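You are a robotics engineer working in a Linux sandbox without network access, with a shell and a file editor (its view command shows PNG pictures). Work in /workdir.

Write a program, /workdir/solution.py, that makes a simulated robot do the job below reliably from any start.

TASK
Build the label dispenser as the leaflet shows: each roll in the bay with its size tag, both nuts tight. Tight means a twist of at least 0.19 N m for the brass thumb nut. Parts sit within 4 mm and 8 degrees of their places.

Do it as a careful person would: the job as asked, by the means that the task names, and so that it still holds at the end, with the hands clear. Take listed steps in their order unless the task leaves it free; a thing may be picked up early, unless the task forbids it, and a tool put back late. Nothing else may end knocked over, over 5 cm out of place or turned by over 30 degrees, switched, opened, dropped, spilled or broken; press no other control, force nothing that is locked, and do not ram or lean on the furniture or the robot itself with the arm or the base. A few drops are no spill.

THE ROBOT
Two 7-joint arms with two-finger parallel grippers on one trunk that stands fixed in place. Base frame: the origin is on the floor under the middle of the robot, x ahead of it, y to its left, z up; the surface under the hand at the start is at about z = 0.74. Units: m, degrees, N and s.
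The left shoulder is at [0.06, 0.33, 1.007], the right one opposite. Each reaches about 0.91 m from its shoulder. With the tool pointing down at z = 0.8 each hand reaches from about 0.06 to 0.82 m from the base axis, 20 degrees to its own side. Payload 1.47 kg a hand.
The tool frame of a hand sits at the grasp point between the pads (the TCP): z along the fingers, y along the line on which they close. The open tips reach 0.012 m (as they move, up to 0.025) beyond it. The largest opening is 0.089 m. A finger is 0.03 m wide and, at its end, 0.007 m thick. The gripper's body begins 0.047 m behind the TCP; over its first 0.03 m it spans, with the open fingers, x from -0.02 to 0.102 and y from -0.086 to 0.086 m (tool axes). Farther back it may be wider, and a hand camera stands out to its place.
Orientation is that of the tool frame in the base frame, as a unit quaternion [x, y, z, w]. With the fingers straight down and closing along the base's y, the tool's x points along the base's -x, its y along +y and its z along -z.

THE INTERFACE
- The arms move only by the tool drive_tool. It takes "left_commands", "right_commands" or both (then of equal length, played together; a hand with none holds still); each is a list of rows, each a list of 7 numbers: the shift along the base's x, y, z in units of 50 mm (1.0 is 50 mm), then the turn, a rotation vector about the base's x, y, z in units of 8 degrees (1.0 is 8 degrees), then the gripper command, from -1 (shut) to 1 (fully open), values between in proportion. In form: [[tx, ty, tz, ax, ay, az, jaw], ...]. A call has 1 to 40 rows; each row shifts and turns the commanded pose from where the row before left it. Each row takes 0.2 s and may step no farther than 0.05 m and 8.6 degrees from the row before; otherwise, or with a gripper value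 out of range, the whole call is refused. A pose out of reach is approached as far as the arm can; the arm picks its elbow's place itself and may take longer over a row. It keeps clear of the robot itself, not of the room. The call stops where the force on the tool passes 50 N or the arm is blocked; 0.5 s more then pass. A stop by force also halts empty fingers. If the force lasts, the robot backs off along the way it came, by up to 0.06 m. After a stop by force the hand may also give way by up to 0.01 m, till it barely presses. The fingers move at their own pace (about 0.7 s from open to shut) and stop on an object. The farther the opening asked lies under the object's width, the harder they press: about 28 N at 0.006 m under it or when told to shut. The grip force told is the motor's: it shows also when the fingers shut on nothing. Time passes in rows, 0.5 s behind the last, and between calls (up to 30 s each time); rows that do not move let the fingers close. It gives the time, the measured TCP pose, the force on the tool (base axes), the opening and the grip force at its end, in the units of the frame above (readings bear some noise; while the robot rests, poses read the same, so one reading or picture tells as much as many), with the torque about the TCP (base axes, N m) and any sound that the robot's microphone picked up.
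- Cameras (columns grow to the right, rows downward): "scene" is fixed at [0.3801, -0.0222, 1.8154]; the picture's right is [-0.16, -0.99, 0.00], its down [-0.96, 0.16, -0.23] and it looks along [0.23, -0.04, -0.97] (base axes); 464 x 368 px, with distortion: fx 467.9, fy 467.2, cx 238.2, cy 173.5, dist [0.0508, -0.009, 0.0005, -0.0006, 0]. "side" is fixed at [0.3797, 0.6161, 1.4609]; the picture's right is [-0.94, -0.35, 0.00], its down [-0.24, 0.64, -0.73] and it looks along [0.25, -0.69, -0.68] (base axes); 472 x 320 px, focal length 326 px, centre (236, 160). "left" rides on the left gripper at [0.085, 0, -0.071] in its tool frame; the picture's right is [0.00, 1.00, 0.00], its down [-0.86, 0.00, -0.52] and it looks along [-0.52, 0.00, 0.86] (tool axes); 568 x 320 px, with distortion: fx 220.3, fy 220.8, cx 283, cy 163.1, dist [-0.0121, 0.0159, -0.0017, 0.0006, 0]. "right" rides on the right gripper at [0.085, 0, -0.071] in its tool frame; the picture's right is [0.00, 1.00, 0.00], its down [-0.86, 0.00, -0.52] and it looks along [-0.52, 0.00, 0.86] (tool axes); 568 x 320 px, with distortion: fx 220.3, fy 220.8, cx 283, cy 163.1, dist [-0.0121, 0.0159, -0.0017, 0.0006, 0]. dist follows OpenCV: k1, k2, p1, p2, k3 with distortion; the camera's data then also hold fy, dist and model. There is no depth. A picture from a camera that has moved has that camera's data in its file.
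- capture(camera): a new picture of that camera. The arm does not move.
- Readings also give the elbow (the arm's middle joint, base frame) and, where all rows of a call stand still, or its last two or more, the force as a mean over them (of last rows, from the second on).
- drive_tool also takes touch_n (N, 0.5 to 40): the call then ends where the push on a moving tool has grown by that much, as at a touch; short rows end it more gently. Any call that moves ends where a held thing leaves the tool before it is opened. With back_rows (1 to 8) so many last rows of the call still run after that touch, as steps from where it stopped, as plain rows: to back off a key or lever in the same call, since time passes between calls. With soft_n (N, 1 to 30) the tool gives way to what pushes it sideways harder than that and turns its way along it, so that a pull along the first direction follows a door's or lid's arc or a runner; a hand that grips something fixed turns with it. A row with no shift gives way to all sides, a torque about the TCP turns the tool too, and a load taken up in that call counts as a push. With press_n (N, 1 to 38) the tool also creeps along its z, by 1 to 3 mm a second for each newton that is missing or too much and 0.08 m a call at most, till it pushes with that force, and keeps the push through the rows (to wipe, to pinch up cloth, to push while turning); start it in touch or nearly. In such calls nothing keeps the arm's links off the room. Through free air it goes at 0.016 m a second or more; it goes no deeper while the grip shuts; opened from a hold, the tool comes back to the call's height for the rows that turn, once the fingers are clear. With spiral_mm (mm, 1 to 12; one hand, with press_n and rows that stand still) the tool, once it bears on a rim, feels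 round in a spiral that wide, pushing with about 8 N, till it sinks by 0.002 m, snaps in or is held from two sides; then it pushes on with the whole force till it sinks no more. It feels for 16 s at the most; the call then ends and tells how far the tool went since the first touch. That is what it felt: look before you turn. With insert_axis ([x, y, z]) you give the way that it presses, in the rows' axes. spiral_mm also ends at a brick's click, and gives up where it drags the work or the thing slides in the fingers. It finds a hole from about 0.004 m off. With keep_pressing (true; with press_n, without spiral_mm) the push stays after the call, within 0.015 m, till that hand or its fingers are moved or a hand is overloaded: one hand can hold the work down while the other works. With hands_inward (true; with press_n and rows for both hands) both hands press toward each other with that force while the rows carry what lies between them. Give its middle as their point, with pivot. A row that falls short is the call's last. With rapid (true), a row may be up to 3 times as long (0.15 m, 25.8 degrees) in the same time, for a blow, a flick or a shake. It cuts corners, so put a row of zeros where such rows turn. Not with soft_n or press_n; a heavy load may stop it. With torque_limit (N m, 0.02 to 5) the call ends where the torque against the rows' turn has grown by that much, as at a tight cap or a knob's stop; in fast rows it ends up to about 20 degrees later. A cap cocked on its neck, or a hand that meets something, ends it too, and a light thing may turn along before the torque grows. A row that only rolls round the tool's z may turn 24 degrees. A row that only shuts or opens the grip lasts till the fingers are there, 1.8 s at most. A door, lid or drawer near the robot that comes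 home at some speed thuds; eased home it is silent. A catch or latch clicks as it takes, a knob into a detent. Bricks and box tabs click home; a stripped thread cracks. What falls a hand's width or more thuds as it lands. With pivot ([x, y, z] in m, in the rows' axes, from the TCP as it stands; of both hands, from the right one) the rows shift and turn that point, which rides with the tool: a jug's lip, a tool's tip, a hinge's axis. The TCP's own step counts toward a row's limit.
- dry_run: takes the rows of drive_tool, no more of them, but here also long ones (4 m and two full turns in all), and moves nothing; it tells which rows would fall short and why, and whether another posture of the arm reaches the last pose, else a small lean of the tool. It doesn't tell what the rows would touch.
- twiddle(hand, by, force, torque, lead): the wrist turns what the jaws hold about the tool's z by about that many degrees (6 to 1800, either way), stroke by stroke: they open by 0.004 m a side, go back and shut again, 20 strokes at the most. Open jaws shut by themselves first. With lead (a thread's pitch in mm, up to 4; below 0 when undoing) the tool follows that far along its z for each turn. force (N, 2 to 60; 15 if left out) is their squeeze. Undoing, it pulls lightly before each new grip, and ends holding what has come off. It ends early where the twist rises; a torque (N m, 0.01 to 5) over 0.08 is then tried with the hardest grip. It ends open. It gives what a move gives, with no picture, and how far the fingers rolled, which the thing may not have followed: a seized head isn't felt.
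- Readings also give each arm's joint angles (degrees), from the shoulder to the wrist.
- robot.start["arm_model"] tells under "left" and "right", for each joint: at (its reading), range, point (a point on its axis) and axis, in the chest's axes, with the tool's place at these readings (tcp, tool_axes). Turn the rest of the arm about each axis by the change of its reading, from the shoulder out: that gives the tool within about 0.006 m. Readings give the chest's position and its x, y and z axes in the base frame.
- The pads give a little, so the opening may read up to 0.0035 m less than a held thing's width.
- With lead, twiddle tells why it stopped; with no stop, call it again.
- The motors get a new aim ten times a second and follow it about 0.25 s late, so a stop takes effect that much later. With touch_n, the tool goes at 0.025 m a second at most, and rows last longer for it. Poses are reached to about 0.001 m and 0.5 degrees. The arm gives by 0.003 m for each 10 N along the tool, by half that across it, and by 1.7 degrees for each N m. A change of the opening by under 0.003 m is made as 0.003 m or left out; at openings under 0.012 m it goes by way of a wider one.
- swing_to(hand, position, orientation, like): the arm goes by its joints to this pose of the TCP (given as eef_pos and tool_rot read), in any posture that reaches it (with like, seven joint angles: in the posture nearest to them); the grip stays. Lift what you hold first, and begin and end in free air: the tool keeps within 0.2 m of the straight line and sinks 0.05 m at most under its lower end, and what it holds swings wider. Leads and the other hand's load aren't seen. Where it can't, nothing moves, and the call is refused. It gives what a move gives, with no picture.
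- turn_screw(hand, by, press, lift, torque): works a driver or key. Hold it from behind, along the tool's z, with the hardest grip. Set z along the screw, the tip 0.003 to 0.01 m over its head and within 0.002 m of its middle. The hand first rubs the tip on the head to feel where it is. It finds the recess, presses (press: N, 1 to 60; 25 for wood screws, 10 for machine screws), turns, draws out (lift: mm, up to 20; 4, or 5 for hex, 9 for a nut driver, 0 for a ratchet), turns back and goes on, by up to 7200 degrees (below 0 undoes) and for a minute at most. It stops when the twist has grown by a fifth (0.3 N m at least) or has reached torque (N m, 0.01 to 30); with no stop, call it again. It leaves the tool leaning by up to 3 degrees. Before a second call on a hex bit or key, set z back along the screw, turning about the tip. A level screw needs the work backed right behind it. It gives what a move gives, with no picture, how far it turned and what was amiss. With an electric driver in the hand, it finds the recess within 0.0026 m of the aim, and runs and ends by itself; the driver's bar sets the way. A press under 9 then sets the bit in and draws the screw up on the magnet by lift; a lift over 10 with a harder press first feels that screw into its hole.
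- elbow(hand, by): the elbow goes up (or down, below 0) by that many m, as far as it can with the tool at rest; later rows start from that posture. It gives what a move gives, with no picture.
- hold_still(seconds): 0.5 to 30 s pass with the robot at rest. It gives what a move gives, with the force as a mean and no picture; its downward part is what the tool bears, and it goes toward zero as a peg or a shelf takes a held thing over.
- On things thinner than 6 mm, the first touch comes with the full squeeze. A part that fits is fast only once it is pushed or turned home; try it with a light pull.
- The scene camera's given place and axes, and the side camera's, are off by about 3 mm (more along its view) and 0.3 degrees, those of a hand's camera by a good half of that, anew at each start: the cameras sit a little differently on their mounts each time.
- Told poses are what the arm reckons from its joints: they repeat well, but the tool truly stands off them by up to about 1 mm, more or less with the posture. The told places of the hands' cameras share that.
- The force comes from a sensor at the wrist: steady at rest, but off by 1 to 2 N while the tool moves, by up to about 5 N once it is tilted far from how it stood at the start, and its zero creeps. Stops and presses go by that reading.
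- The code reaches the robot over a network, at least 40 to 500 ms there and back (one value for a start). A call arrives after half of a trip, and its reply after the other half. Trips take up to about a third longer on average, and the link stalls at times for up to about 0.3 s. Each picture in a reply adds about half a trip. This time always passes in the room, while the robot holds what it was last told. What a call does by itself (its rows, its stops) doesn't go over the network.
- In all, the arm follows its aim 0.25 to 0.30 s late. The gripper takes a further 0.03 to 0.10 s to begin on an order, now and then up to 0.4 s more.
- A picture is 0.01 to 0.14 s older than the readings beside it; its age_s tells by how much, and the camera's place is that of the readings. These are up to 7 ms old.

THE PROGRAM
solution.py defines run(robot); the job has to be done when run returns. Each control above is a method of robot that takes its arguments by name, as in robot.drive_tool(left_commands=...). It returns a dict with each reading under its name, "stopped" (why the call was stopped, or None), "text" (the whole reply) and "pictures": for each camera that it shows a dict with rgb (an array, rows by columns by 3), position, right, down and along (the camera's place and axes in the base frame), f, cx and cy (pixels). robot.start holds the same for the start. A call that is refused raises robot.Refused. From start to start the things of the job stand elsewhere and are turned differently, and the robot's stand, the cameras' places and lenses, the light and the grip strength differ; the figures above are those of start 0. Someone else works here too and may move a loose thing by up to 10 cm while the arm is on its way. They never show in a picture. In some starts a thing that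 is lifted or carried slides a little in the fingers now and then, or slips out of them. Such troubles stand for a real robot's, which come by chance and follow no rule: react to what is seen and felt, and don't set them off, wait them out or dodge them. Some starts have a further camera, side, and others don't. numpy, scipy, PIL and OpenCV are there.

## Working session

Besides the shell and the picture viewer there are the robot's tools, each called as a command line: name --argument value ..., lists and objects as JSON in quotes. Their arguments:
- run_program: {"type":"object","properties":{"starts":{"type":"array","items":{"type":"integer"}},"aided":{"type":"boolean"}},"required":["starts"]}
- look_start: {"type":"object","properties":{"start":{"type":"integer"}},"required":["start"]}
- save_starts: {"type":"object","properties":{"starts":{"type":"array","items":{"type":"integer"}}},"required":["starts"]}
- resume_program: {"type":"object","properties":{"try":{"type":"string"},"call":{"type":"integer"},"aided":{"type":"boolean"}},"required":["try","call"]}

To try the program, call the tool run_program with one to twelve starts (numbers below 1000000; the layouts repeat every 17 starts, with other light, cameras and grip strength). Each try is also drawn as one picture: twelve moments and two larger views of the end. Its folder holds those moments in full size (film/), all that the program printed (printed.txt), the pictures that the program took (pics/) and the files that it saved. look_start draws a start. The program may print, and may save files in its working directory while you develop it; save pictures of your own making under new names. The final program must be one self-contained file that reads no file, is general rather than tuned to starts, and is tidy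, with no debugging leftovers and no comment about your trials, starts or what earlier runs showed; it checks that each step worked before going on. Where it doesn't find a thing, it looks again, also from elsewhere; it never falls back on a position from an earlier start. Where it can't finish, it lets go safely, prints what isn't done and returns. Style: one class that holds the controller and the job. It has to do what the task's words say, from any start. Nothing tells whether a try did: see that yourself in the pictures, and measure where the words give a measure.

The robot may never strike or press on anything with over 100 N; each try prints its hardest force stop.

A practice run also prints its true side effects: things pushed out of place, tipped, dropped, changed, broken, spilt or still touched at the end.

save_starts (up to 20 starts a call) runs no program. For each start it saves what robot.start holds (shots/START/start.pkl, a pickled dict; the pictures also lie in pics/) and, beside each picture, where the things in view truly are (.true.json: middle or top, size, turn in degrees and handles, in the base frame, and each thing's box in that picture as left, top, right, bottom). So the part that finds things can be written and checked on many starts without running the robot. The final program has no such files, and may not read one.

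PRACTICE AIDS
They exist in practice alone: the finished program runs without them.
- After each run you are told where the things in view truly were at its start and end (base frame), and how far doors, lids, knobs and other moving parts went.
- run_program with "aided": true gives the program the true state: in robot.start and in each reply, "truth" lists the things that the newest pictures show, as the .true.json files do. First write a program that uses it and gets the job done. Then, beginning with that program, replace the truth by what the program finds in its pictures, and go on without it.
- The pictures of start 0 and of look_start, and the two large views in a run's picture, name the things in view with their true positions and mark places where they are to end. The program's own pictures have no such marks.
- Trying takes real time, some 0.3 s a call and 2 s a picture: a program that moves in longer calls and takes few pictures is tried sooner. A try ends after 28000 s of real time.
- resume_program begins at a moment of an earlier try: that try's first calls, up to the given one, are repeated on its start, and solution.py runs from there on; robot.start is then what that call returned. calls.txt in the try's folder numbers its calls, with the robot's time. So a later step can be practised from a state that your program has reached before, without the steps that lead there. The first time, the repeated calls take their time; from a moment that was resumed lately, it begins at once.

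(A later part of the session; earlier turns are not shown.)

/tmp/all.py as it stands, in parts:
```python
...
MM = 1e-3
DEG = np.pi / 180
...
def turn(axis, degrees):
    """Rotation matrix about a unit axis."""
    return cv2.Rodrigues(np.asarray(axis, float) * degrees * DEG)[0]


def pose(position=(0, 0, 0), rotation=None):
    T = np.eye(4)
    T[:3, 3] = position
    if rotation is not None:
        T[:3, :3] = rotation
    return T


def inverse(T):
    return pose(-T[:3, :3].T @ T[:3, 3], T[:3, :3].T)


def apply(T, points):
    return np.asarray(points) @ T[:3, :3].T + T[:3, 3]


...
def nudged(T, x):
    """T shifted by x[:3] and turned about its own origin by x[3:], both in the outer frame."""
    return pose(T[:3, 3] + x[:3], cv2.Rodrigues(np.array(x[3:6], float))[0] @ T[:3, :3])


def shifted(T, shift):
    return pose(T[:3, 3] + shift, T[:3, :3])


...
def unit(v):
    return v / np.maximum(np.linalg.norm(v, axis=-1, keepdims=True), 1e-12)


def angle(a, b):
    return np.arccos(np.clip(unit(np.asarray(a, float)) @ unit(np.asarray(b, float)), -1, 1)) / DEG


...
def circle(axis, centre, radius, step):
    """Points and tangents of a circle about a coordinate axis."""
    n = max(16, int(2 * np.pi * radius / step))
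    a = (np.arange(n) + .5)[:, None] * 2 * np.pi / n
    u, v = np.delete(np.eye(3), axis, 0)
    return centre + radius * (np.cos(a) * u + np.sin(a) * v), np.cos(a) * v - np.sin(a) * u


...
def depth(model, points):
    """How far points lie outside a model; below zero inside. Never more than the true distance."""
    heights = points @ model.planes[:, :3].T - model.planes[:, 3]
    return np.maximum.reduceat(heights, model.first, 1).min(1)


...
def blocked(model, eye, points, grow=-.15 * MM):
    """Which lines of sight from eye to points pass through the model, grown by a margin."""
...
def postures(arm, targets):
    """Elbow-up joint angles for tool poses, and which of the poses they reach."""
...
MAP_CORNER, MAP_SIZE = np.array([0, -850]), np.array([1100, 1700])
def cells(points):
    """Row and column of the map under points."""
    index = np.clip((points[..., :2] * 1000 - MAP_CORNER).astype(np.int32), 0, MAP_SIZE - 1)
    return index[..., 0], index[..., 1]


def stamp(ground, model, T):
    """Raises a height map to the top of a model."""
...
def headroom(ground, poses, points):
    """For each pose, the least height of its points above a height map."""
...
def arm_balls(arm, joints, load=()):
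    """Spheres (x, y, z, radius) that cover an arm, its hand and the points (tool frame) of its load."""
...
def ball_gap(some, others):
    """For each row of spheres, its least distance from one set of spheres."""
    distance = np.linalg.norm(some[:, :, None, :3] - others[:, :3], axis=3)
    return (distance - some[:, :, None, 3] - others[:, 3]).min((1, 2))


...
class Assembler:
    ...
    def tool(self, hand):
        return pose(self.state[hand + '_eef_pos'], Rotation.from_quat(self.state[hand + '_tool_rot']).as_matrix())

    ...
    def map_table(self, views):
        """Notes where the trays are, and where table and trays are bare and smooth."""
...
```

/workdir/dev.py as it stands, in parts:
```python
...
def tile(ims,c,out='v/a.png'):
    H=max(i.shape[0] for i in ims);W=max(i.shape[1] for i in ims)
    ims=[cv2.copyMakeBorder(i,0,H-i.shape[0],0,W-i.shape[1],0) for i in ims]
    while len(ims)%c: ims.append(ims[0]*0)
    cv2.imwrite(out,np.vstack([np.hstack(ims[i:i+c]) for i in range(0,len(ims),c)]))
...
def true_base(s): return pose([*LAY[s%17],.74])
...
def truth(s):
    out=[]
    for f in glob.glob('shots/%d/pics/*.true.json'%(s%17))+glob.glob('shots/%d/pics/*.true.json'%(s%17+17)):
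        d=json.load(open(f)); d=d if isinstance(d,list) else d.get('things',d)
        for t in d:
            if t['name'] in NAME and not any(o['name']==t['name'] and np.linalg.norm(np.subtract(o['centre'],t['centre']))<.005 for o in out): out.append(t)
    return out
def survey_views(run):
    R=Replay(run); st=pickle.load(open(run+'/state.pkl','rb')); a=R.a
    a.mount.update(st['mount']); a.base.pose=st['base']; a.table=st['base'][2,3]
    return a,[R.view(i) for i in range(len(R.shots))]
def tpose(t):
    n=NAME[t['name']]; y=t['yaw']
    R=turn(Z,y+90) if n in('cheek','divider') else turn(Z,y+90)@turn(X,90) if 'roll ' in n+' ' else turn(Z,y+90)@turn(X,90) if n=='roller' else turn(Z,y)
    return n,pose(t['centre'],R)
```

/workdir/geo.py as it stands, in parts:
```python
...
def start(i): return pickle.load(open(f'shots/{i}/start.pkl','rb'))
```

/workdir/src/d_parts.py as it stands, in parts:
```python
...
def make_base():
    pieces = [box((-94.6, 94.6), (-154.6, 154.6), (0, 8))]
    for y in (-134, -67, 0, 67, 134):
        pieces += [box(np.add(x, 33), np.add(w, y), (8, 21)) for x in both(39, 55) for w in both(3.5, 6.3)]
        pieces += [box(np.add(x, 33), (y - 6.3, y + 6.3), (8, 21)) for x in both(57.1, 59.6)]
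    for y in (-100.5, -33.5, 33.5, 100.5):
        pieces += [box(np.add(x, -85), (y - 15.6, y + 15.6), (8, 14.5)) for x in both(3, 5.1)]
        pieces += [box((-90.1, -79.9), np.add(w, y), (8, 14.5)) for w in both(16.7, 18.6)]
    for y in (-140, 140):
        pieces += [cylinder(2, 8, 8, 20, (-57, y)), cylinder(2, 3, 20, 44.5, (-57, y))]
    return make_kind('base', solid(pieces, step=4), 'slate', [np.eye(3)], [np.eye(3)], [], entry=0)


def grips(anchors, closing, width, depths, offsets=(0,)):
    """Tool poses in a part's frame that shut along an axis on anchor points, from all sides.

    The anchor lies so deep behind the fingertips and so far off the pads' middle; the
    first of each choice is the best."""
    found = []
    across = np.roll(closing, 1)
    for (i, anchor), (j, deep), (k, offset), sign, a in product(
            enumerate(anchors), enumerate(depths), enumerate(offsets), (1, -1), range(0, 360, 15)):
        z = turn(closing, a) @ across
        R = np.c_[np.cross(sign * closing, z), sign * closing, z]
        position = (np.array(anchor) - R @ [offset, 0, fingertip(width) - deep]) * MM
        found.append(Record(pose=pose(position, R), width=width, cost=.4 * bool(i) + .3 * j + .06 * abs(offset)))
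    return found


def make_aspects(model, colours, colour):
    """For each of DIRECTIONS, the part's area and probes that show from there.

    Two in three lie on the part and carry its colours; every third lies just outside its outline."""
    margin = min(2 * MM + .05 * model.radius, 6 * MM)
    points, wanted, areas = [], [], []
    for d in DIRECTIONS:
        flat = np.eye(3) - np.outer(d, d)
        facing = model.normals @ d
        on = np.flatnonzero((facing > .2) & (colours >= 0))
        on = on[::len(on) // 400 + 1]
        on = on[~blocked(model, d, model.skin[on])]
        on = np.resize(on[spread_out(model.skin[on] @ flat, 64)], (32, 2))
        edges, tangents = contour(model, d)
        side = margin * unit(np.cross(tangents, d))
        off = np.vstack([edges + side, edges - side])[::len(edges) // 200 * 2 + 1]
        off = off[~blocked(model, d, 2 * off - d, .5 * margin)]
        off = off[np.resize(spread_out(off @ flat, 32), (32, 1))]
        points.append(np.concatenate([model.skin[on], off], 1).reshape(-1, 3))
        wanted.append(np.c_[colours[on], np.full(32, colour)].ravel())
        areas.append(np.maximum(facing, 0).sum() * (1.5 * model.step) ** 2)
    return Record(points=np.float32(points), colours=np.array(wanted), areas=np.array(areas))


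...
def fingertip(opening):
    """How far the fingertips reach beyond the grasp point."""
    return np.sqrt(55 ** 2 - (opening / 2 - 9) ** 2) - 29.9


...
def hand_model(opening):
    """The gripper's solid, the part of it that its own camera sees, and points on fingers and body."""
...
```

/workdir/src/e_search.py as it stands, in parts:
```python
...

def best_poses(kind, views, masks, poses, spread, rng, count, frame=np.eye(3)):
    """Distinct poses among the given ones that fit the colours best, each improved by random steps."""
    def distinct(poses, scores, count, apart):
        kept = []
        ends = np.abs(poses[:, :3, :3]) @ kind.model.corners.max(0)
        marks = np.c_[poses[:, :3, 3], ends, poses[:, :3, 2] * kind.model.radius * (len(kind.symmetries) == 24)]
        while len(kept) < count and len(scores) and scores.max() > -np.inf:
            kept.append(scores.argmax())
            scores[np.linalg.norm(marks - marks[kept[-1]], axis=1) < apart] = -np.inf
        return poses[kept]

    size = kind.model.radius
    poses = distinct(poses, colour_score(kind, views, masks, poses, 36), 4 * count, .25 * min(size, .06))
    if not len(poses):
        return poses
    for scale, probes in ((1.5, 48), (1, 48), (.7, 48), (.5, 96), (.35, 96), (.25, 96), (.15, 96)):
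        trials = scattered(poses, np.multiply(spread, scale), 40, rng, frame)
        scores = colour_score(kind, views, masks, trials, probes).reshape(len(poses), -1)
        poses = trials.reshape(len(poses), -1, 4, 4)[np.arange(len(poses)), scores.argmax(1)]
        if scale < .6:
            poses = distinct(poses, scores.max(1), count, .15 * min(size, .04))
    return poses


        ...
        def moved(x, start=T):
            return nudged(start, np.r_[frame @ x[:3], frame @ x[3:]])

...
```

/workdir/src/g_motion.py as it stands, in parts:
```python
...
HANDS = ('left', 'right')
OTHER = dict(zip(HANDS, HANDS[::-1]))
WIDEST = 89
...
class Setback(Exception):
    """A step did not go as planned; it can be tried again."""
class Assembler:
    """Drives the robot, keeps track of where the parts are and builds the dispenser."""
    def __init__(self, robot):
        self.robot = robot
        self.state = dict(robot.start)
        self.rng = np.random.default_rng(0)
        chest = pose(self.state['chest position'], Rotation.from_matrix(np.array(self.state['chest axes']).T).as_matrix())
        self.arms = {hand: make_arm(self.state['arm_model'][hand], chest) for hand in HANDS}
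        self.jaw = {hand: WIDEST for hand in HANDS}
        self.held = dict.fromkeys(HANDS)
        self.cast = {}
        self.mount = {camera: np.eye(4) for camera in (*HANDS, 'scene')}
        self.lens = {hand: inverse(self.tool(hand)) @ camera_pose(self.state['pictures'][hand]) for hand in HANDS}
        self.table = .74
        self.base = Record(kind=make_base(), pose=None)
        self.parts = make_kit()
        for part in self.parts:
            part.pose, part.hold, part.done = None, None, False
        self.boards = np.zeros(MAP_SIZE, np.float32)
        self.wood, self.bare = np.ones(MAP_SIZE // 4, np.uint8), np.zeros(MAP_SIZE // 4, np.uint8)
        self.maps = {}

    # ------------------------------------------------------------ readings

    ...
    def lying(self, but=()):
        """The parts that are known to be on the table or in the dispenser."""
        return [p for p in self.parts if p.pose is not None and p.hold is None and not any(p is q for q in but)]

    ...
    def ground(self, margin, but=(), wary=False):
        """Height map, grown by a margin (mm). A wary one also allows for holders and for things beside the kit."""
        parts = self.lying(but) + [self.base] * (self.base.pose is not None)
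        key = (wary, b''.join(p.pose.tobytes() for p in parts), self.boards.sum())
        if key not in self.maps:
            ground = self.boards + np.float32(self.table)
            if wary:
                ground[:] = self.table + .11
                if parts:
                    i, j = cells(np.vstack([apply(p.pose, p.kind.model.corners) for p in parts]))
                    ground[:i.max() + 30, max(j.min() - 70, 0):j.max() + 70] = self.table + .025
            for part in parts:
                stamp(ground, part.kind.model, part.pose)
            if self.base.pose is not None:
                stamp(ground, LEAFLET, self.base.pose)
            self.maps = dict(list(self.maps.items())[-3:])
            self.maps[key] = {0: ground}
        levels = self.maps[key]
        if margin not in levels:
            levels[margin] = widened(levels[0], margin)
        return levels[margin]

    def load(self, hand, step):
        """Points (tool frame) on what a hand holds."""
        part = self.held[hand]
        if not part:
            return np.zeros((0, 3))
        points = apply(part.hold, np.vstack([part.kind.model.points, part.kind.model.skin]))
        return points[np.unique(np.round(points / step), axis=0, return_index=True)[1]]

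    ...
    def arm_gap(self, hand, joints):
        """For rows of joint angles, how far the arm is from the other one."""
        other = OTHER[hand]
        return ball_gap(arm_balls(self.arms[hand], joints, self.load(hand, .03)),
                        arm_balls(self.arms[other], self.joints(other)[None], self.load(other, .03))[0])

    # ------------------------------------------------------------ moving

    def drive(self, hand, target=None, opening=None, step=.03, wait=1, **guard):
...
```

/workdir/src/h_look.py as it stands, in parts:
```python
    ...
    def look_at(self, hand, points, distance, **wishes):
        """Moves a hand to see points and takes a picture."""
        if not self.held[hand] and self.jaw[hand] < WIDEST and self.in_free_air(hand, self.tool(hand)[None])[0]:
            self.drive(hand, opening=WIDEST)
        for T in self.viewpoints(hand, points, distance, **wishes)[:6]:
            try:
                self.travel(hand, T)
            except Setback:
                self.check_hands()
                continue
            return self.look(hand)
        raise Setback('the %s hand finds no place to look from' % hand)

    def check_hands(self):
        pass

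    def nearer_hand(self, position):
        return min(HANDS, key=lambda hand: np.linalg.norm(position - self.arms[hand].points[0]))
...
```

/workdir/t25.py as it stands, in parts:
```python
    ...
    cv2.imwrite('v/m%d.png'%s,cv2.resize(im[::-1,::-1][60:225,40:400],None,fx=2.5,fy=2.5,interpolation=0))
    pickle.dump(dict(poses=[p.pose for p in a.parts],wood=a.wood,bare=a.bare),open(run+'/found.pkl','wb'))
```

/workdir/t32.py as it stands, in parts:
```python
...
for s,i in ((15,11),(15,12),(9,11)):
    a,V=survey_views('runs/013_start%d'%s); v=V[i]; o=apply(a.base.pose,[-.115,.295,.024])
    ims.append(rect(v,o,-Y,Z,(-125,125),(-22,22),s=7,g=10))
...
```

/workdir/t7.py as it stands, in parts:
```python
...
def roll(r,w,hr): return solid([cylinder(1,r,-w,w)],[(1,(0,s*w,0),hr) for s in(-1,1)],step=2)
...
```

View /workdir/v/a.png

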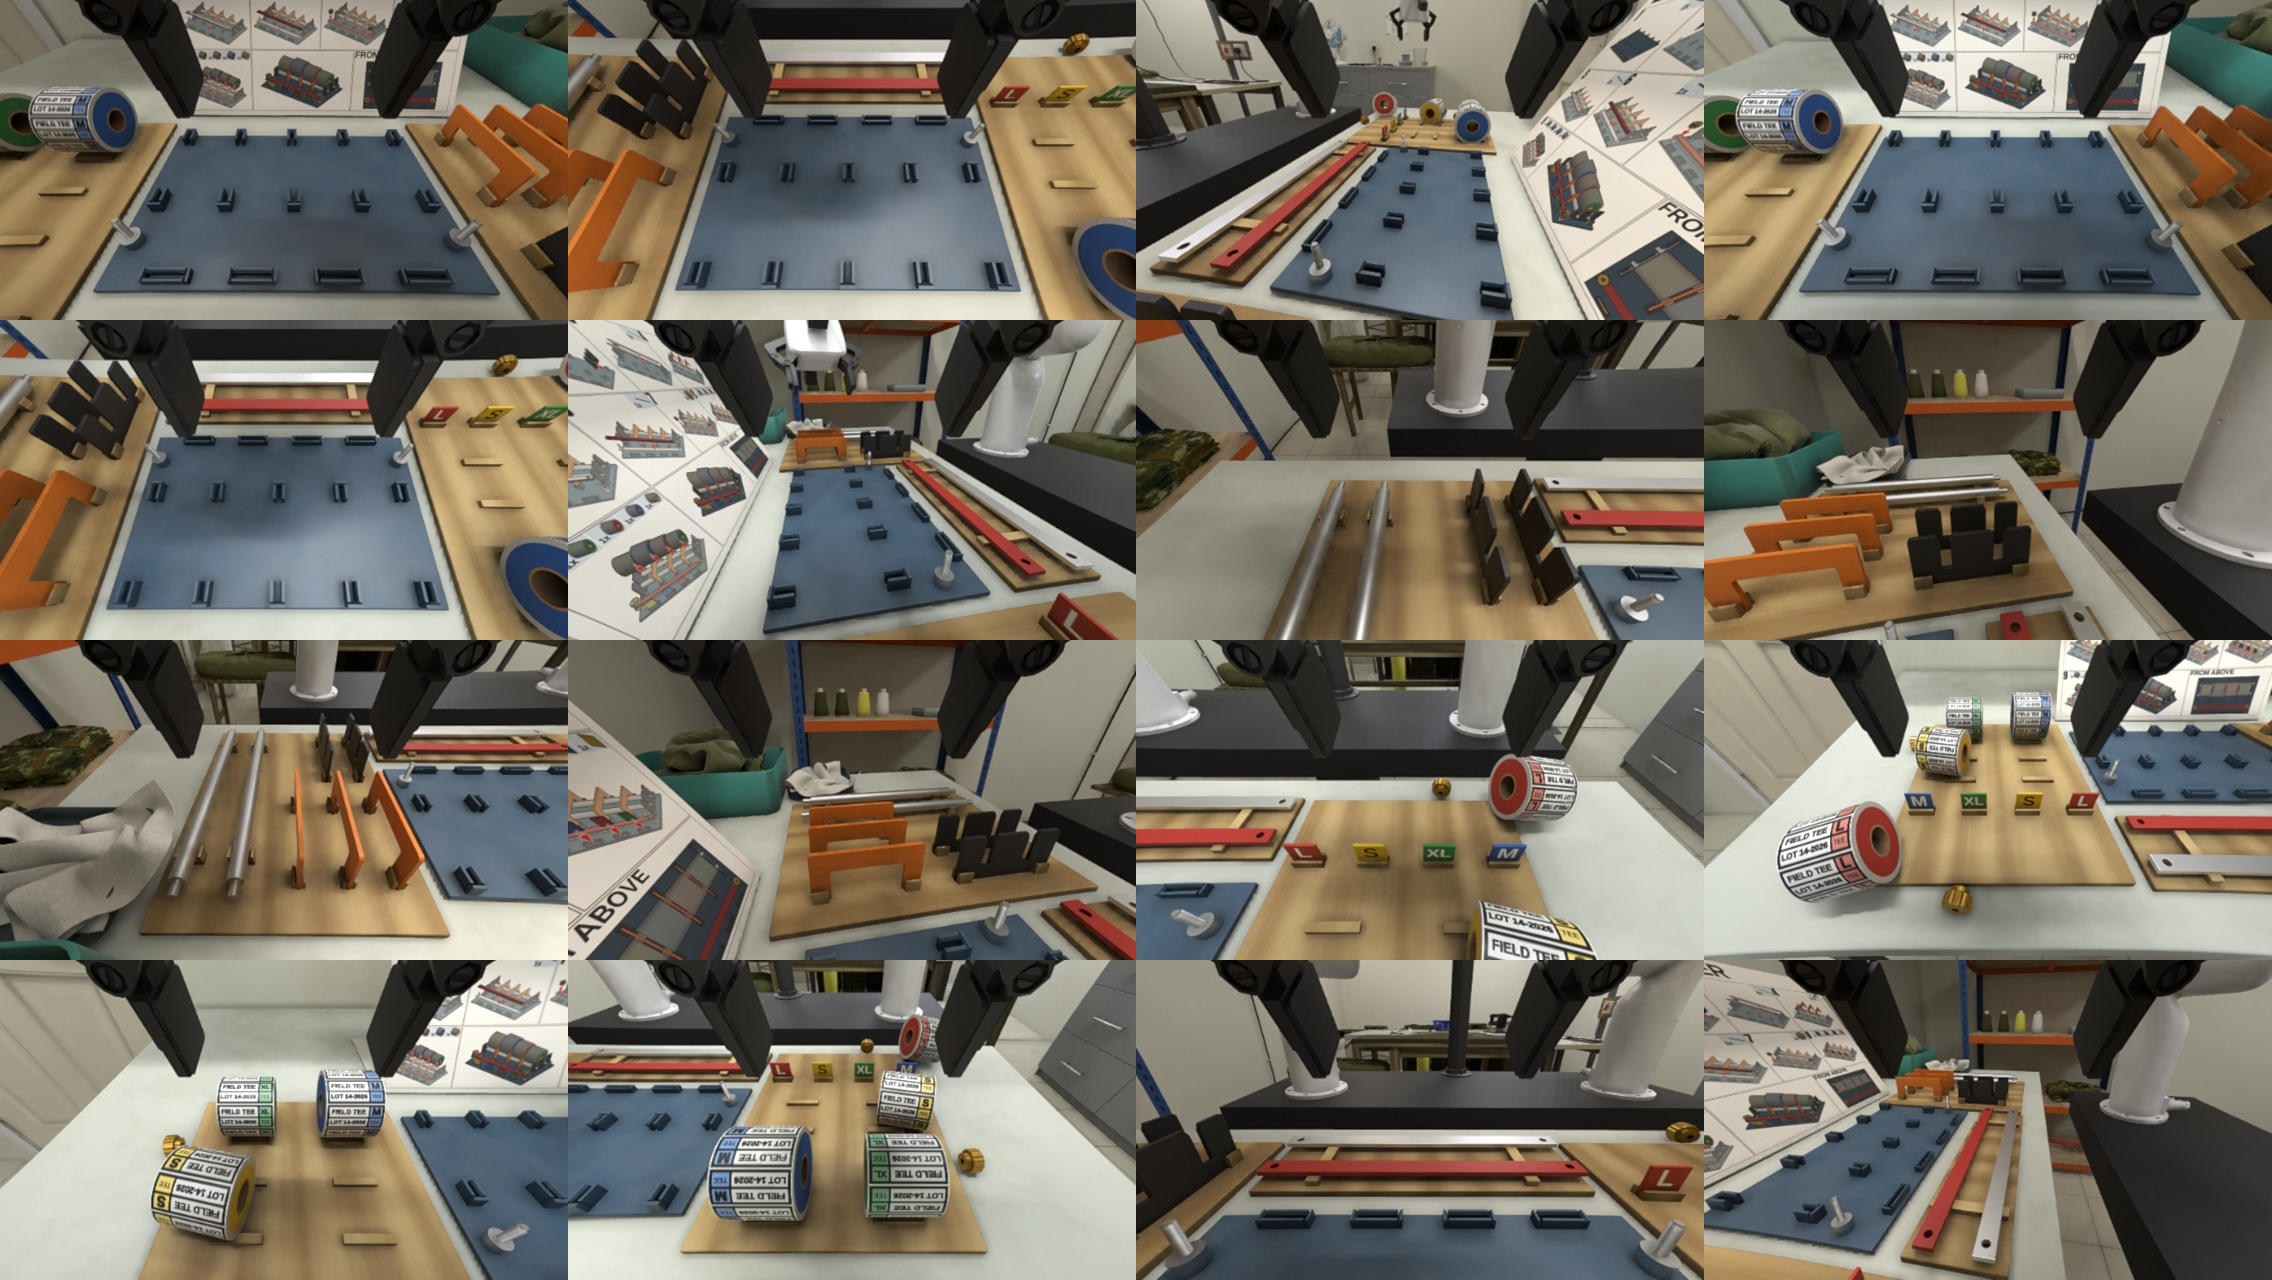

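```bash
cd /workdir && python - <<'E'
import re
p='src/d_parts.py'; s=open(p).read()
old=s[s.index('def grips('):s.index('def make_aspects')]
new='''def grips(anchors, closing, width, depths, offsets=(0,)):
    """Tool poses in a part's frame that shut along an axis on anchor points, from all sides.

    The anchor lies so deep behind the fingertips and so far off the pads' middle; the
    first of each choice is the best."""
    poses, costs = [], []
    for (i, anchor), (j, deep), offset, sign, a in product(
            enumerate(anchors), enumerate(depths), offsets, (1, -1), range(0, 360, 15)):
        z = turn(closing, a) @ np.roll(closing, 1)
        R = np.c_[np.cross(sign * closing, z), sign * closing, z]
        poses.append(pose((np.array(anchor) - R @ [offset, 0, fingertip(width) - deep]) * MM, R))
        costs.append(.4 * bool(i) + .5 * j + .06 * abs(offset))
    return Record(poses=np.array(poses), costs=np.array(costs), width=width)


'''
s=s.replace(old,new)
s=s.replace('''        on = np.flatnonzero((facing > .2) & (colours >= 0))
        on = on[::len(on) // 400 + 1]
        on = on[~blocked(model, d, model.skin[on])]
''','''        on = np.flatnonzero((facing > min(.2, facing[colours >= 0].max() - .01)) & (colours >= 0))
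        on = on[::len(on) // 400 + 1]
        hidden = blocked(model, d, model.skin[on])
        on = on[hidden <= hidden.all()]
''')
s=s.replace("[np.eye(3)], [np.eye(3)], [], entry=0)","[np.eye(3)], [np.eye(3)], None, entry=0)")
open(p,'w').write(s)

p='src/e_search.py'; s=open(p).read()
s=s.replace('''def best_poses(''','''def settled(kind, T):
    """T with a round part's y axis level, and without a tilt that is too small to be real."""
    if kind.round:
        axis = T[:3, 2]
        y = unit(np.cross(Z if abs(axis[2]) < .95 else X, axis))
        T = pose(T[:3, 3], np.c_[np.cross(y, axis), y, axis])
    up = T[:3, :3] @ (np.eye(3)[np.abs(T[2, :3]).argmax()] * np.sign(T[2, :3]))
    tilt = np.cross(up, Z)
    return nudged(T, np.r_[0, 0, 0, tilt]) if np.linalg.norm(tilt) * kind.model.radius < 2.5 * MM else T


def best_poses(''')
open(p,'w').write(s)

p='src/g_motion.py'; s=open(p).read()
s=s.replace('''        self.maps = {}

''','''        self.maps, self.failed = {}, []

''')
s=s.replace('''        """Height map, grown by a margin (mm). A wary one also allows for holders and for things beside the kit."""''',
'''        """Height map, grown by a margin (mm).

        A wary one also allows for holders, for things beside the kit and for loose parts that get moved."""''')
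s=s.replace('''self.table + .025
''','''self.table + .025
                for part in (p for p in self.lying(but) if not p.done):
                    corners = apply(part.pose, part.kind.model.corners)
                    i, j = cells(corners)
                    window = ground[max(i.min() - 85, 0):i.max() + 85, max(j.min() - 85, 0):j.max() + 85]
                    window[:] = np.maximum(window, min(corners[:, 2].max(), self.table + .09))
''')
s=s.replace('''        other = OTHER[hand]
        return ball_gap(arm_balls(self.arms[hand], joints, self.load(hand, .03)),
                        arm_balls(self.arms[other], self.joints(other)[None], self.load(other, .03))[0])
''','''        other = OTHER[hand]
        balls = arm_balls(self.arms[other], self.joints(other)[None], self.load(other, .03))[0]
        if self.held[other]:  # it is about to go down
            balls = np.vstack([balls, balls - [0, 0, .06, 0]])
        return ball_gap(arm_balls(self.arms[hand], joints, self.load(hand, .03)), balls)
''')
open(p,'w').write(s)

p='src/h_look.py'; s=open(p).read()
s=s.replace('''                self.check_hands()
''','').replace('''    def check_hands(self):
        pass

''','')
open(p,'w').write(s)
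E
cat > src/i_plan.py <<'E'

    # ------------------------------------------------------------ planning

    def seat(self, part):
        """Where a part is to end up."""
        return self.base.pose @ part.seat

    def release_pose(self, part):
        """Where a part is let go to get into its seat."""
        return shifted(self.seat(part), part.kind.drop * Z)

    def stances(self, hand, part, T, grips, tilt, but=()):
        """The tool poses in which a hand that comes straight down can take or leave a part at T.

        Each has its grip's number, the opening to use, the joint angles and a cost."""
        kind = part.kind
        tools = ((settled(kind, T) @ kind.symmetries)[:, None] @ grips.poses).reshape(-1, 4, 4)
        slant, lean = (np.arccos(np.clip(value, -1, 1)) / DEG for value in (-tools[:, 2, 2], np.hypot(*tools[:, :2, 1].T)))
        index = np.flatnonzero((slant < tilt) & (lean < 32))
        tools, grip = tools[index], index % len(grips.poses)
        own = np.zeros(MAP_SIZE, np.float32)
        stamp(own, kind.model, T)
        cost, opening = np.full(len(tools), np.inf), np.zeros(len(tools), int)
        for play, margin, toll in ((6, 4, 0), (3, 4, .6), (6, 2, 1.5), (3, 2, 2)):
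            wide = int(np.clip(grips.width + 2 * play, 13, WIDEST))
            left = np.flatnonzero(np.isinf(cost))
            ground = self.ground(margin, [part, *but])
            for heights, points in ((ground, hand_model(wide).fingers), (ground, hand_model(grips.width).fingers),
                                    (own, hand_model(wide - 3).fingers), (own, hand_model(wide).body),
                                    (self.ground(margin + 2, [part, *but]), hand_model(wide).body)):
                left = left[headroom(heights, tools[left], points) > MM]
            cost[left], opening[left] = toll, wide
        cost += grips.costs[grip] / 2 + (slant[index] / 40) ** 2 + (lean[index] / 20) ** 2
        for bad in self.failed:
            cost += 2 * ((np.linalg.norm(tools[:, :3, 3] - bad[:3, 3], axis=1) < .012) &
                         (np.abs(tools[:, :3, 1] @ bad[:3, 1]) > .9))
        keep = np.flatnonzero(np.isfinite(cost))
        joints = np.zeros((len(tools), 7))
        for lift in (.12, 0):
            if len(keep):
                joints[keep], reached = postures(self.arms[hand], [shifted(tool, lift * Z) for tool in tools[keep]])
                keep = keep[reached]
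        cost += np.abs(joints[:, 6]) / 900 + np.maximum(60 - joints[:, 3], 0) / 40
        return Record(tools=tools[keep], grip=grip[keep], opening=opening[keep], joints=joints[keep], cost=cost[keep])

    def plan(self, part, start, goal, but=()):
        """The best way for one hand to take a part from one pose to another, if there is one."""
        best = None
        for tilt, enough in ((18, 1.6), (38, 2.6), (72, np.inf)):
            for hand in HANDS:
                take = self.stances(hand, part, start, part.kind.grips, tilt, but)
                if not len(take.tools):
                    continue
                leave = self.stances(hand, part, goal, part.kind.grips, tilt, but)
                i, j = np.nonzero(take.grip[:, None] == leave.grip)
                cost = take.cost[i] + leave.cost[j] + np.abs(take.joints[i] - leave.joints[j]).sum(1) / 600
                if len(cost) and (not best or cost.min() < best.cost):
                    i, j = i[cost.argmin()], j[cost.argmin()]
                    best = Record(part=part, hand=hand, goal=goal, cost=cost.min(), tool=take.tools[i],
                                  opening=take.opening[i], last=leave.tools[j])
            if best and best.cost < enough:
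                break
        return best

    def clear_spots(self, part, near):
        """A few bare, level places well away from all parts, the nearest first."""
        ground = self.ground(0, [part])[2::4, 2::4]
        level = cv2.morphologyEx(ground, cv2.MORPH_GRADIENT, np.ones((2, 2))) < MM
        room, apart = (4 * MM * cv2.distanceTransform(np.uint8(free), cv2.DIST_L2, 3)
                       for free in (level & (self.bare > 0), ground < self.table + .01))
        size = part.kind.model.radius
        i, j = np.nonzero((room > .7 * size + .008) & (apart > size + .035))
        spots = np.c_[(np.c_[i, j] * 4 + 2 + MAP_CORNER) * MM, ground[i, j]]
        cost = np.linalg.norm(spots - near, axis=1) - 2 * np.minimum(apart[i, j], size + .08)
        found = []
        while len(found) < 4 and np.isfinite(cost).any():
            found.append(spots[cost.argmin()])
            cost[np.linalg.norm(spots - found[-1], axis=1) < .07] = np.inf
        return found

    def plan_aside(self, part, near):
        """The best way to set a round part down at a clear spot from which it can go on to its seat."""
        kind, best = part.kind, None
        turns = [(kind.rests[0], 0), (kind.rests[0], 90)] + [(R, yaw) for R in kind.rests[1:2] for yaw in range(0, 360, 90)]
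        for spot, (rest, yaw) in product(self.clear_spots(part, near) if kind.round else (), turns):
            R = self.base.pose[:3, :3] @ turn(Z, yaw) @ rest
            goal = pose(spot - (kind.model.corners @ R[2]).min() * Z, R)
            first = self.plan(part, part.pose, goal)
            second = first and self.plan(part, goal, self.release_pose(part))
            if second and (not best or first.cost + second.cost < best.total):
                best, first.total = first, first.cost + second.cost
                if best.total < 3.5:
                    break
        return best

    def neighbours(self, part, position, within):
        """The other loose parts near a place, the nearest first."""
        def distance(other):
            return depth(other.kind.model, apply(inverse(other.pose), [position]))[0]

        return sorted((p for p in self.lying([part]) if not p.done and distance(p) < within), key=distance)

    def next_move(self, part):
        """What to do about a part: take it to its seat, take a roll out of its way, or set it down elsewhere."""
        goal, place = self.release_pose(part), part.pose[:3, 3]
        direct = self.plan(part, part.pose, goal)
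        cost = direct.cost if direct else np.inf
        if cost > 2.6:
            for other in self.neighbours(part, place, .1) + self.neighbours(part, goal[:3, 3], .1):
                freed = other.kind.name.endswith('roll') and self.plan(part, part.pose, goal, [other])
                aside = freed and freed.cost < cost - 1.4 and self.plan_aside(other, other.pose[:3, 3] + .15 * unit(other.pose[:3, 3] - place))
                if aside:
                    return aside
        move = direct or self.plan_aside(part, goal[:3, 3])
        if not move:
            raise Setback('no hand can get at the %s' % part.kind.name)
        return move
E
cat > t34.py <<'E'
from dev import *
class R0: start=pickle.load(open('shots/0/start.pkl','rb'))
t=time.time(); a=Assembler(R0); print('init',time.time()-t)
for s in map(int,sys.argv[1:]):
    a.base.pose=true_base(s); a.maps={}
    for p in a.parts: p.pose=None; p.done=False
    a.boards[:]=.008
    for t in truth(s):
        n,T=tpose(t)
        for p in a.parts:
            if p.kind.name==n and p.pose is None: p.pose=T; break
    for p in a.parts:
        if 'strip' in p.kind.name: p.pose=a.base.pose@pose([-.14 if 'red' in p.kind.name else -.19,0,.018],turn(Z,90))
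        if p.kind.name=='nut' and p.pose is None: p.pose=a.base.pose@pose([-.17,.33,.0163])
    line=''; t=time.time()
    for p in a.parts:
        if p.pose is None: line+=' %s?'%p.kind.name; continue
        m=a.plan(p,p.pose,a.release_pose(p))
        line+=' %s:%s'%(p.kind.name.replace(' ','')[:4],'NONE' if not m else '%s%.1f'%(m.hand[0],m.cost)+('/%d'%angle(m.last[:3,2],-Z) if angle(m.last[:3,2],-Z)>5 else ''))
        p.pose=a.seat(p); p.done=True
    print(s,'%.0fs'%(time.time()-t),line,flush=True)
E
export OMP_NUM_THREADS=1 OPENBLAS_NUM_THREADS=1; python t34.py 0 1 2 3 4 5 6 7 8 9 10 11 12 13 14 15 16
```

```text
init 2.3483355045318604
0 6s  chee:r0.7/14 chee:r0.2 roll:r0.4 roll:r0.3 divi:r0.2 divi:r0.1 divi:r0.1 silv:l1.9 reds:l0.2 nut:NONE nut:r0.4 Stag:r0.3 Mtag:l0.4 Ltag:r0.3 XLta:r0.8/14 Srol:l0.7/14 Mrol:l1.0/14 Lrol:r0.6/14 XLro:NONE
1 4s  chee:r0.3 chee:r0.2 roll:r0.3 roll:r0.3 divi:r0.2 divi:r0.1 divi:r0.1 silv:l1.8 reds:l0.2 nut:NONE nut:r0.2 Stag:r0.2 Mtag:l0.4 Ltag:r0.3 XLta:r0.5 Srol:l0.4 Mrol:l0.6/14 Lrol:r0.3 XLro:r2.4/29
2 4s  chee:r0.8/15 chee:r0.2 roll:r0.9 roll:r0.3 divi:r0.5/14 divi:r0.2 divi:r0.1 silv:l1.8 reds:l0.2 nut:NONE nut:r0.6/14 Stag:l0.3 Mtag:l0.4 Ltag:r0.3 XLta:l0.6 Srol:l0.4 Mrol:l0.5/14 Lrol:l1.1/14 XLro:l1.5/21
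3 5s  chee:l0.3 chee:r0.2 roll:r0.4 roll:r0.3 divi:r0.2 divi:r0.2 divi:r0.1 silv:l2.1/14 reds:l0.2 nut:NONE nut:r0.3 Stag:r0.2 Mtag:l0.4 Ltag:r0.3 XLta:l0.5 Srol:l0.4 Mrol:l0.3 Lrol:r0.3 XLro:l0.5
4 4s  chee:l0.3 chee:r0.2 roll:r0.4 roll:r0.4 divi:r0.6/14 divi:r0.2 divi:r0.2 silv:r1.8 reds:r0.2 nut:NONE nut:l0.3 Stag:l0.3 Mtag:l0.4 Ltag:r0.3 XLta:l0.5 Srol:l0.4 Mrol:l0.3 Lrol:l0.4 XLro:l0.9/14
5 4s  chee:l0.3 chee:l0.2 roll:r0.4 roll:r0.3 divi:r0.3 divi:r0.2 divi:r0.2 silv:r2.1/14 reds:r0.2 nut:NONE nut:l0.4 Stag:r0.2 Mtag:l0.4 Ltag:r0.3 XLta:l0.5 Srol:l0.4 Mrol:l0.3 Lrol:l0.4 XLro:l0.4
6 5s  chee:l0.3 chee:r0.2 roll:r0.4 roll:r0.3 divi:r0.3 divi:r0.2 divi:r0.2 silv:r2.1/14 reds:r0.2 nut:NONE nut:l0.3 Stag:l0.3 Mtag:l0.4 Ltag:r0.3 XLta:l0.5 Srol:l0.4 Mrol:l0.3 Lrol:l0.4 XLro:l0.4
7 5s  chee:l0.3 chee:r0.2 roll:r0.4 roll:r0.4 divi:r0.6/14 divi:r0.2 divi:r0.2 silv:r1.8 reds:r0.2 nut:NONE nut:l0.3 Stag:l0.3 Mtag:l0.4 Ltag:r0.3 XLta:l0.5 Srol:l0.4 Mrol:l0.3 Lrol:l0.4 XLro:l0.7/14
8 5s  chee:r0.4 chee:r0.2 roll:r0.3 roll:r0.3 divi:r0.2 divi:r0.2 divi:r0.1 silv:l2.1/14 reds:l0.2 nut:NONE nut:r0.3 Stag:r0.2 Mtag:l0.4 Ltag:r0.3 XLta:r0.5 Srol:l0.4 Mrol:l0.3 Lrol:r0.3 XLro:l1.4/21
9 5s  chee:r0.7/14 chee:r0.2 roll:r0.4 roll:r0.3 divi:r0.2 divi:r0.1 divi:r0.1 silv:l1.9 reds:l0.2 nut:NONE nut:r0.4 Stag:r0.3 Mtag:l0.4 Ltag:r0.3 XLta:r0.8/14 Srol:l0.7/14 Mrol:l1.0/14 Lrol:r0.6/14 XLro:NONE
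10 5s  chee:l0.3 chee:l0.2 roll:r0.4 roll:r0.3 divi:r0.3 divi:r0.2 divi:r0.2 silv:r2.1/14 reds:r0.2 nut:NONE nut:l0.4 Stag:r0.2 Mtag:l0.4 Ltag:r0.3 XLta:l0.5 Srol:l0.4 Mrol:l0.3 Lrol:l0.4 XLro:l0.4
11 5s  chee:l0.3 chee:r0.2 roll:r0.4 roll:r0.4 divi:r0.6/14 divi:r0.2 divi:r0.2 silv:r1.8 reds:r0.2 nut:NONE nut:l0.3 Stag:l0.3 Mtag:l0.4 Ltag:r0.3 XLta:l0.5 Srol:l0.4 Mrol:l0.5 Lrol:l0.4 XLro:l0.7/14
12 4s  chee:l0.6/14 chee:r0.2 roll:r1.0/14 roll:r0.4 divi:r0.6/14 divi:r0.5/14 divi:r0.2 silv:r1.8 reds:r0.2 nut:NONE nut:l0.9/14 Stag:l0.3 Mtag:l0.4 Ltag:l0.3 XLta:l0.5 Srol:l0.4 Mrol:l0.3 Lrol:r1.2 XLro:l1.4/21
13 5s  chee:l0.3 chee:l0.2 roll:r0.4 roll:r0.3 divi:r0.3 divi:r0.2 divi:r0.2 silv:r2.1/14 reds:r0.2 nut:NONE nut:l0.4 Stag:r0.2 Mtag:l0.4 Ltag:r0.3 XLta:l0.5 Srol:l0.4 Mrol:l0.3 Lrol:l0.4 XLro:l0.4
14 5s  chee:l0.3 chee:r0.2 roll:r0.4 roll:r0.3 divi:r0.3 divi:r0.2 divi:r0.2 silv:r2.1/14 reds:r0.2 nut:NONE nut:l0.3 Stag:l0.3 Mtag:l0.4 Ltag:l0.6/14 XLta:l0.5 Srol:l0.4 Mrol:l0.2 Lrol:r0.4 XLro:l0.4
15 5s  chee:r0.4 chee:r0.2 roll:r0.3 roll:r0.3 divi:r0.2 divi:r0.2 divi:r0.1 silv:l2.0/14 reds:l0.2 nut:NONE nut:r0.3 Stag:r0.2 Mtag:l0.4 Ltag:r0.3 XLta:r0.5 Srol:l0.6 Mrol:l0.3 Lrol:l0.6 XLro:l0.8/14
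16 5s  chee:l0.3 chee:r0.2 roll:r0.4 roll:r0.4 divi:r0.6/14 divi:r0.2 divi:r0.2 silv:r1.8 reds:r0.2 nut:NONE nut:l0.3 Stag:l0.3 Mtag:l0.4 Ltag:r0.3 XLta:l0.5 Srol:l0.4 Mrol:l0.3 Lrol:l0.4 XLro:l0.7/14
```

```bash
cd /workdir && cat > t35.py <<'E'
from dev import *
ims=[]
for s in (4,9,15):
    run='runs/013_start%d'%s
    a,V=survey_views(run); f=pickle.load(open(run+'/found.pkl','rb'))
    for p,T in zip(a.parts,f['poses']): p.pose=T
    a.map_table([v for v in V if v.hand])
    im=np.stack([a.bare*200,a.wood*100,(a.boards[::4,::4]>0)*120],-1).astype(np.uint8); g=a.ground(0)[::4,::4]-a.table; im[g>.01]=np.clip(g[g>.01]*3000,0,255)[:,None]
    line=''; t=time.time()
    for p in a.parts:
        if p.pose is None: line+=' %s?'%p.kind.name; continue
        for k in range(4):
            try: m=a.next_move(p)
            except Setback as e: line+=' '+str(e); break
            aside=hasattr(m,'total')
            line+=' %s:%s'%(m.part.kind.name.replace(' ','')[:4],'%s%.1f'%(m.hand[0],m.cost)+('/%d/%d'%(angle(m.tool[:3,2],-Z),angle(m.last[:3,2],-Z)) if max(angle(m.tool[:3,2],-Z),angle(m.last[:3,2],-Z))>5 else ''))+('>(%d %d)'%tuple(m.goal[:2,3]*1000) if aside else '')
            if not aside: break
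            m.part.pose=m.goal
        if p.kind.name in('nut','XL roll'):
            for sp in a.clear_spots(p,a.seat(p)[:3,3]):
                i,j=cells(sp); cv2.circle(im,(int(j//4),int(i//4)),2,(0,0,255) if p.kind.name=='nut' else (0,255,0),-1)
        p.pose=a.seat(p); p.done=True
    print(s,'%.0fs'%(time.time()-t),line,flush=True)
    ims.append(cv2.resize(im[::-1,::-1][60:225,40:400],None,fx=2.5,fy=2.5,interpolation=0))
tile(ims,1)
E
export OMP_NUM_THREADS=1 OPENBLAS_NUM_THREADS=1; python t35.py
```

```text
4 5s  chee:l0.8/16/14 chee:r0.2 roll:r0.4 roller? divi:r0.6/15/14 divi:r0.2 divi:r0.2 silv:r2.1/14/14 reds:l0.2 nut:r0.1 nut:l0.4 Stag:l0.3 Mtag:l0.4 Ltag:r0.3 XLta:l0.5 Srol:l0.4 Mrol:l0.3 Lrol:l0.4 XLro:l0.9/14/14
9 20s  chee:r0.7/15/14 chee:r0.2 roll:r0.4 roll:r0.3 divi:r0.2 divi:r0.1 divi:r0.1 silv:r1.7/14/14 reds:l0.2 nut:r0.1 no hand can get at the nut Stag:r0.3 Mtag:l0.4 Ltag:r0.3 XLta:r0.8/15/14 Srol:l0.7/14/14 Mrol:l1.0/0/14 Lrol:r0.6/14/14 no hand can get at the XL roll
15 22s  chee:r0.4 chee:r0.2 roll:r0.3 roll:r0.3 divi:r0.2 divi:r0.2 divi:r0.1 silv:l2.1/15/14 reds:l0.2 no hand can get at the nut nut:r6.2/46/45 Stag:r0.2 Mtag:l0.4 Ltag:r0.3 XLta:r0.5 Srol:l0.6 Mrol:l0.3 Lrol:l0.8/12/0 XLro:l0.8/14/14
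```

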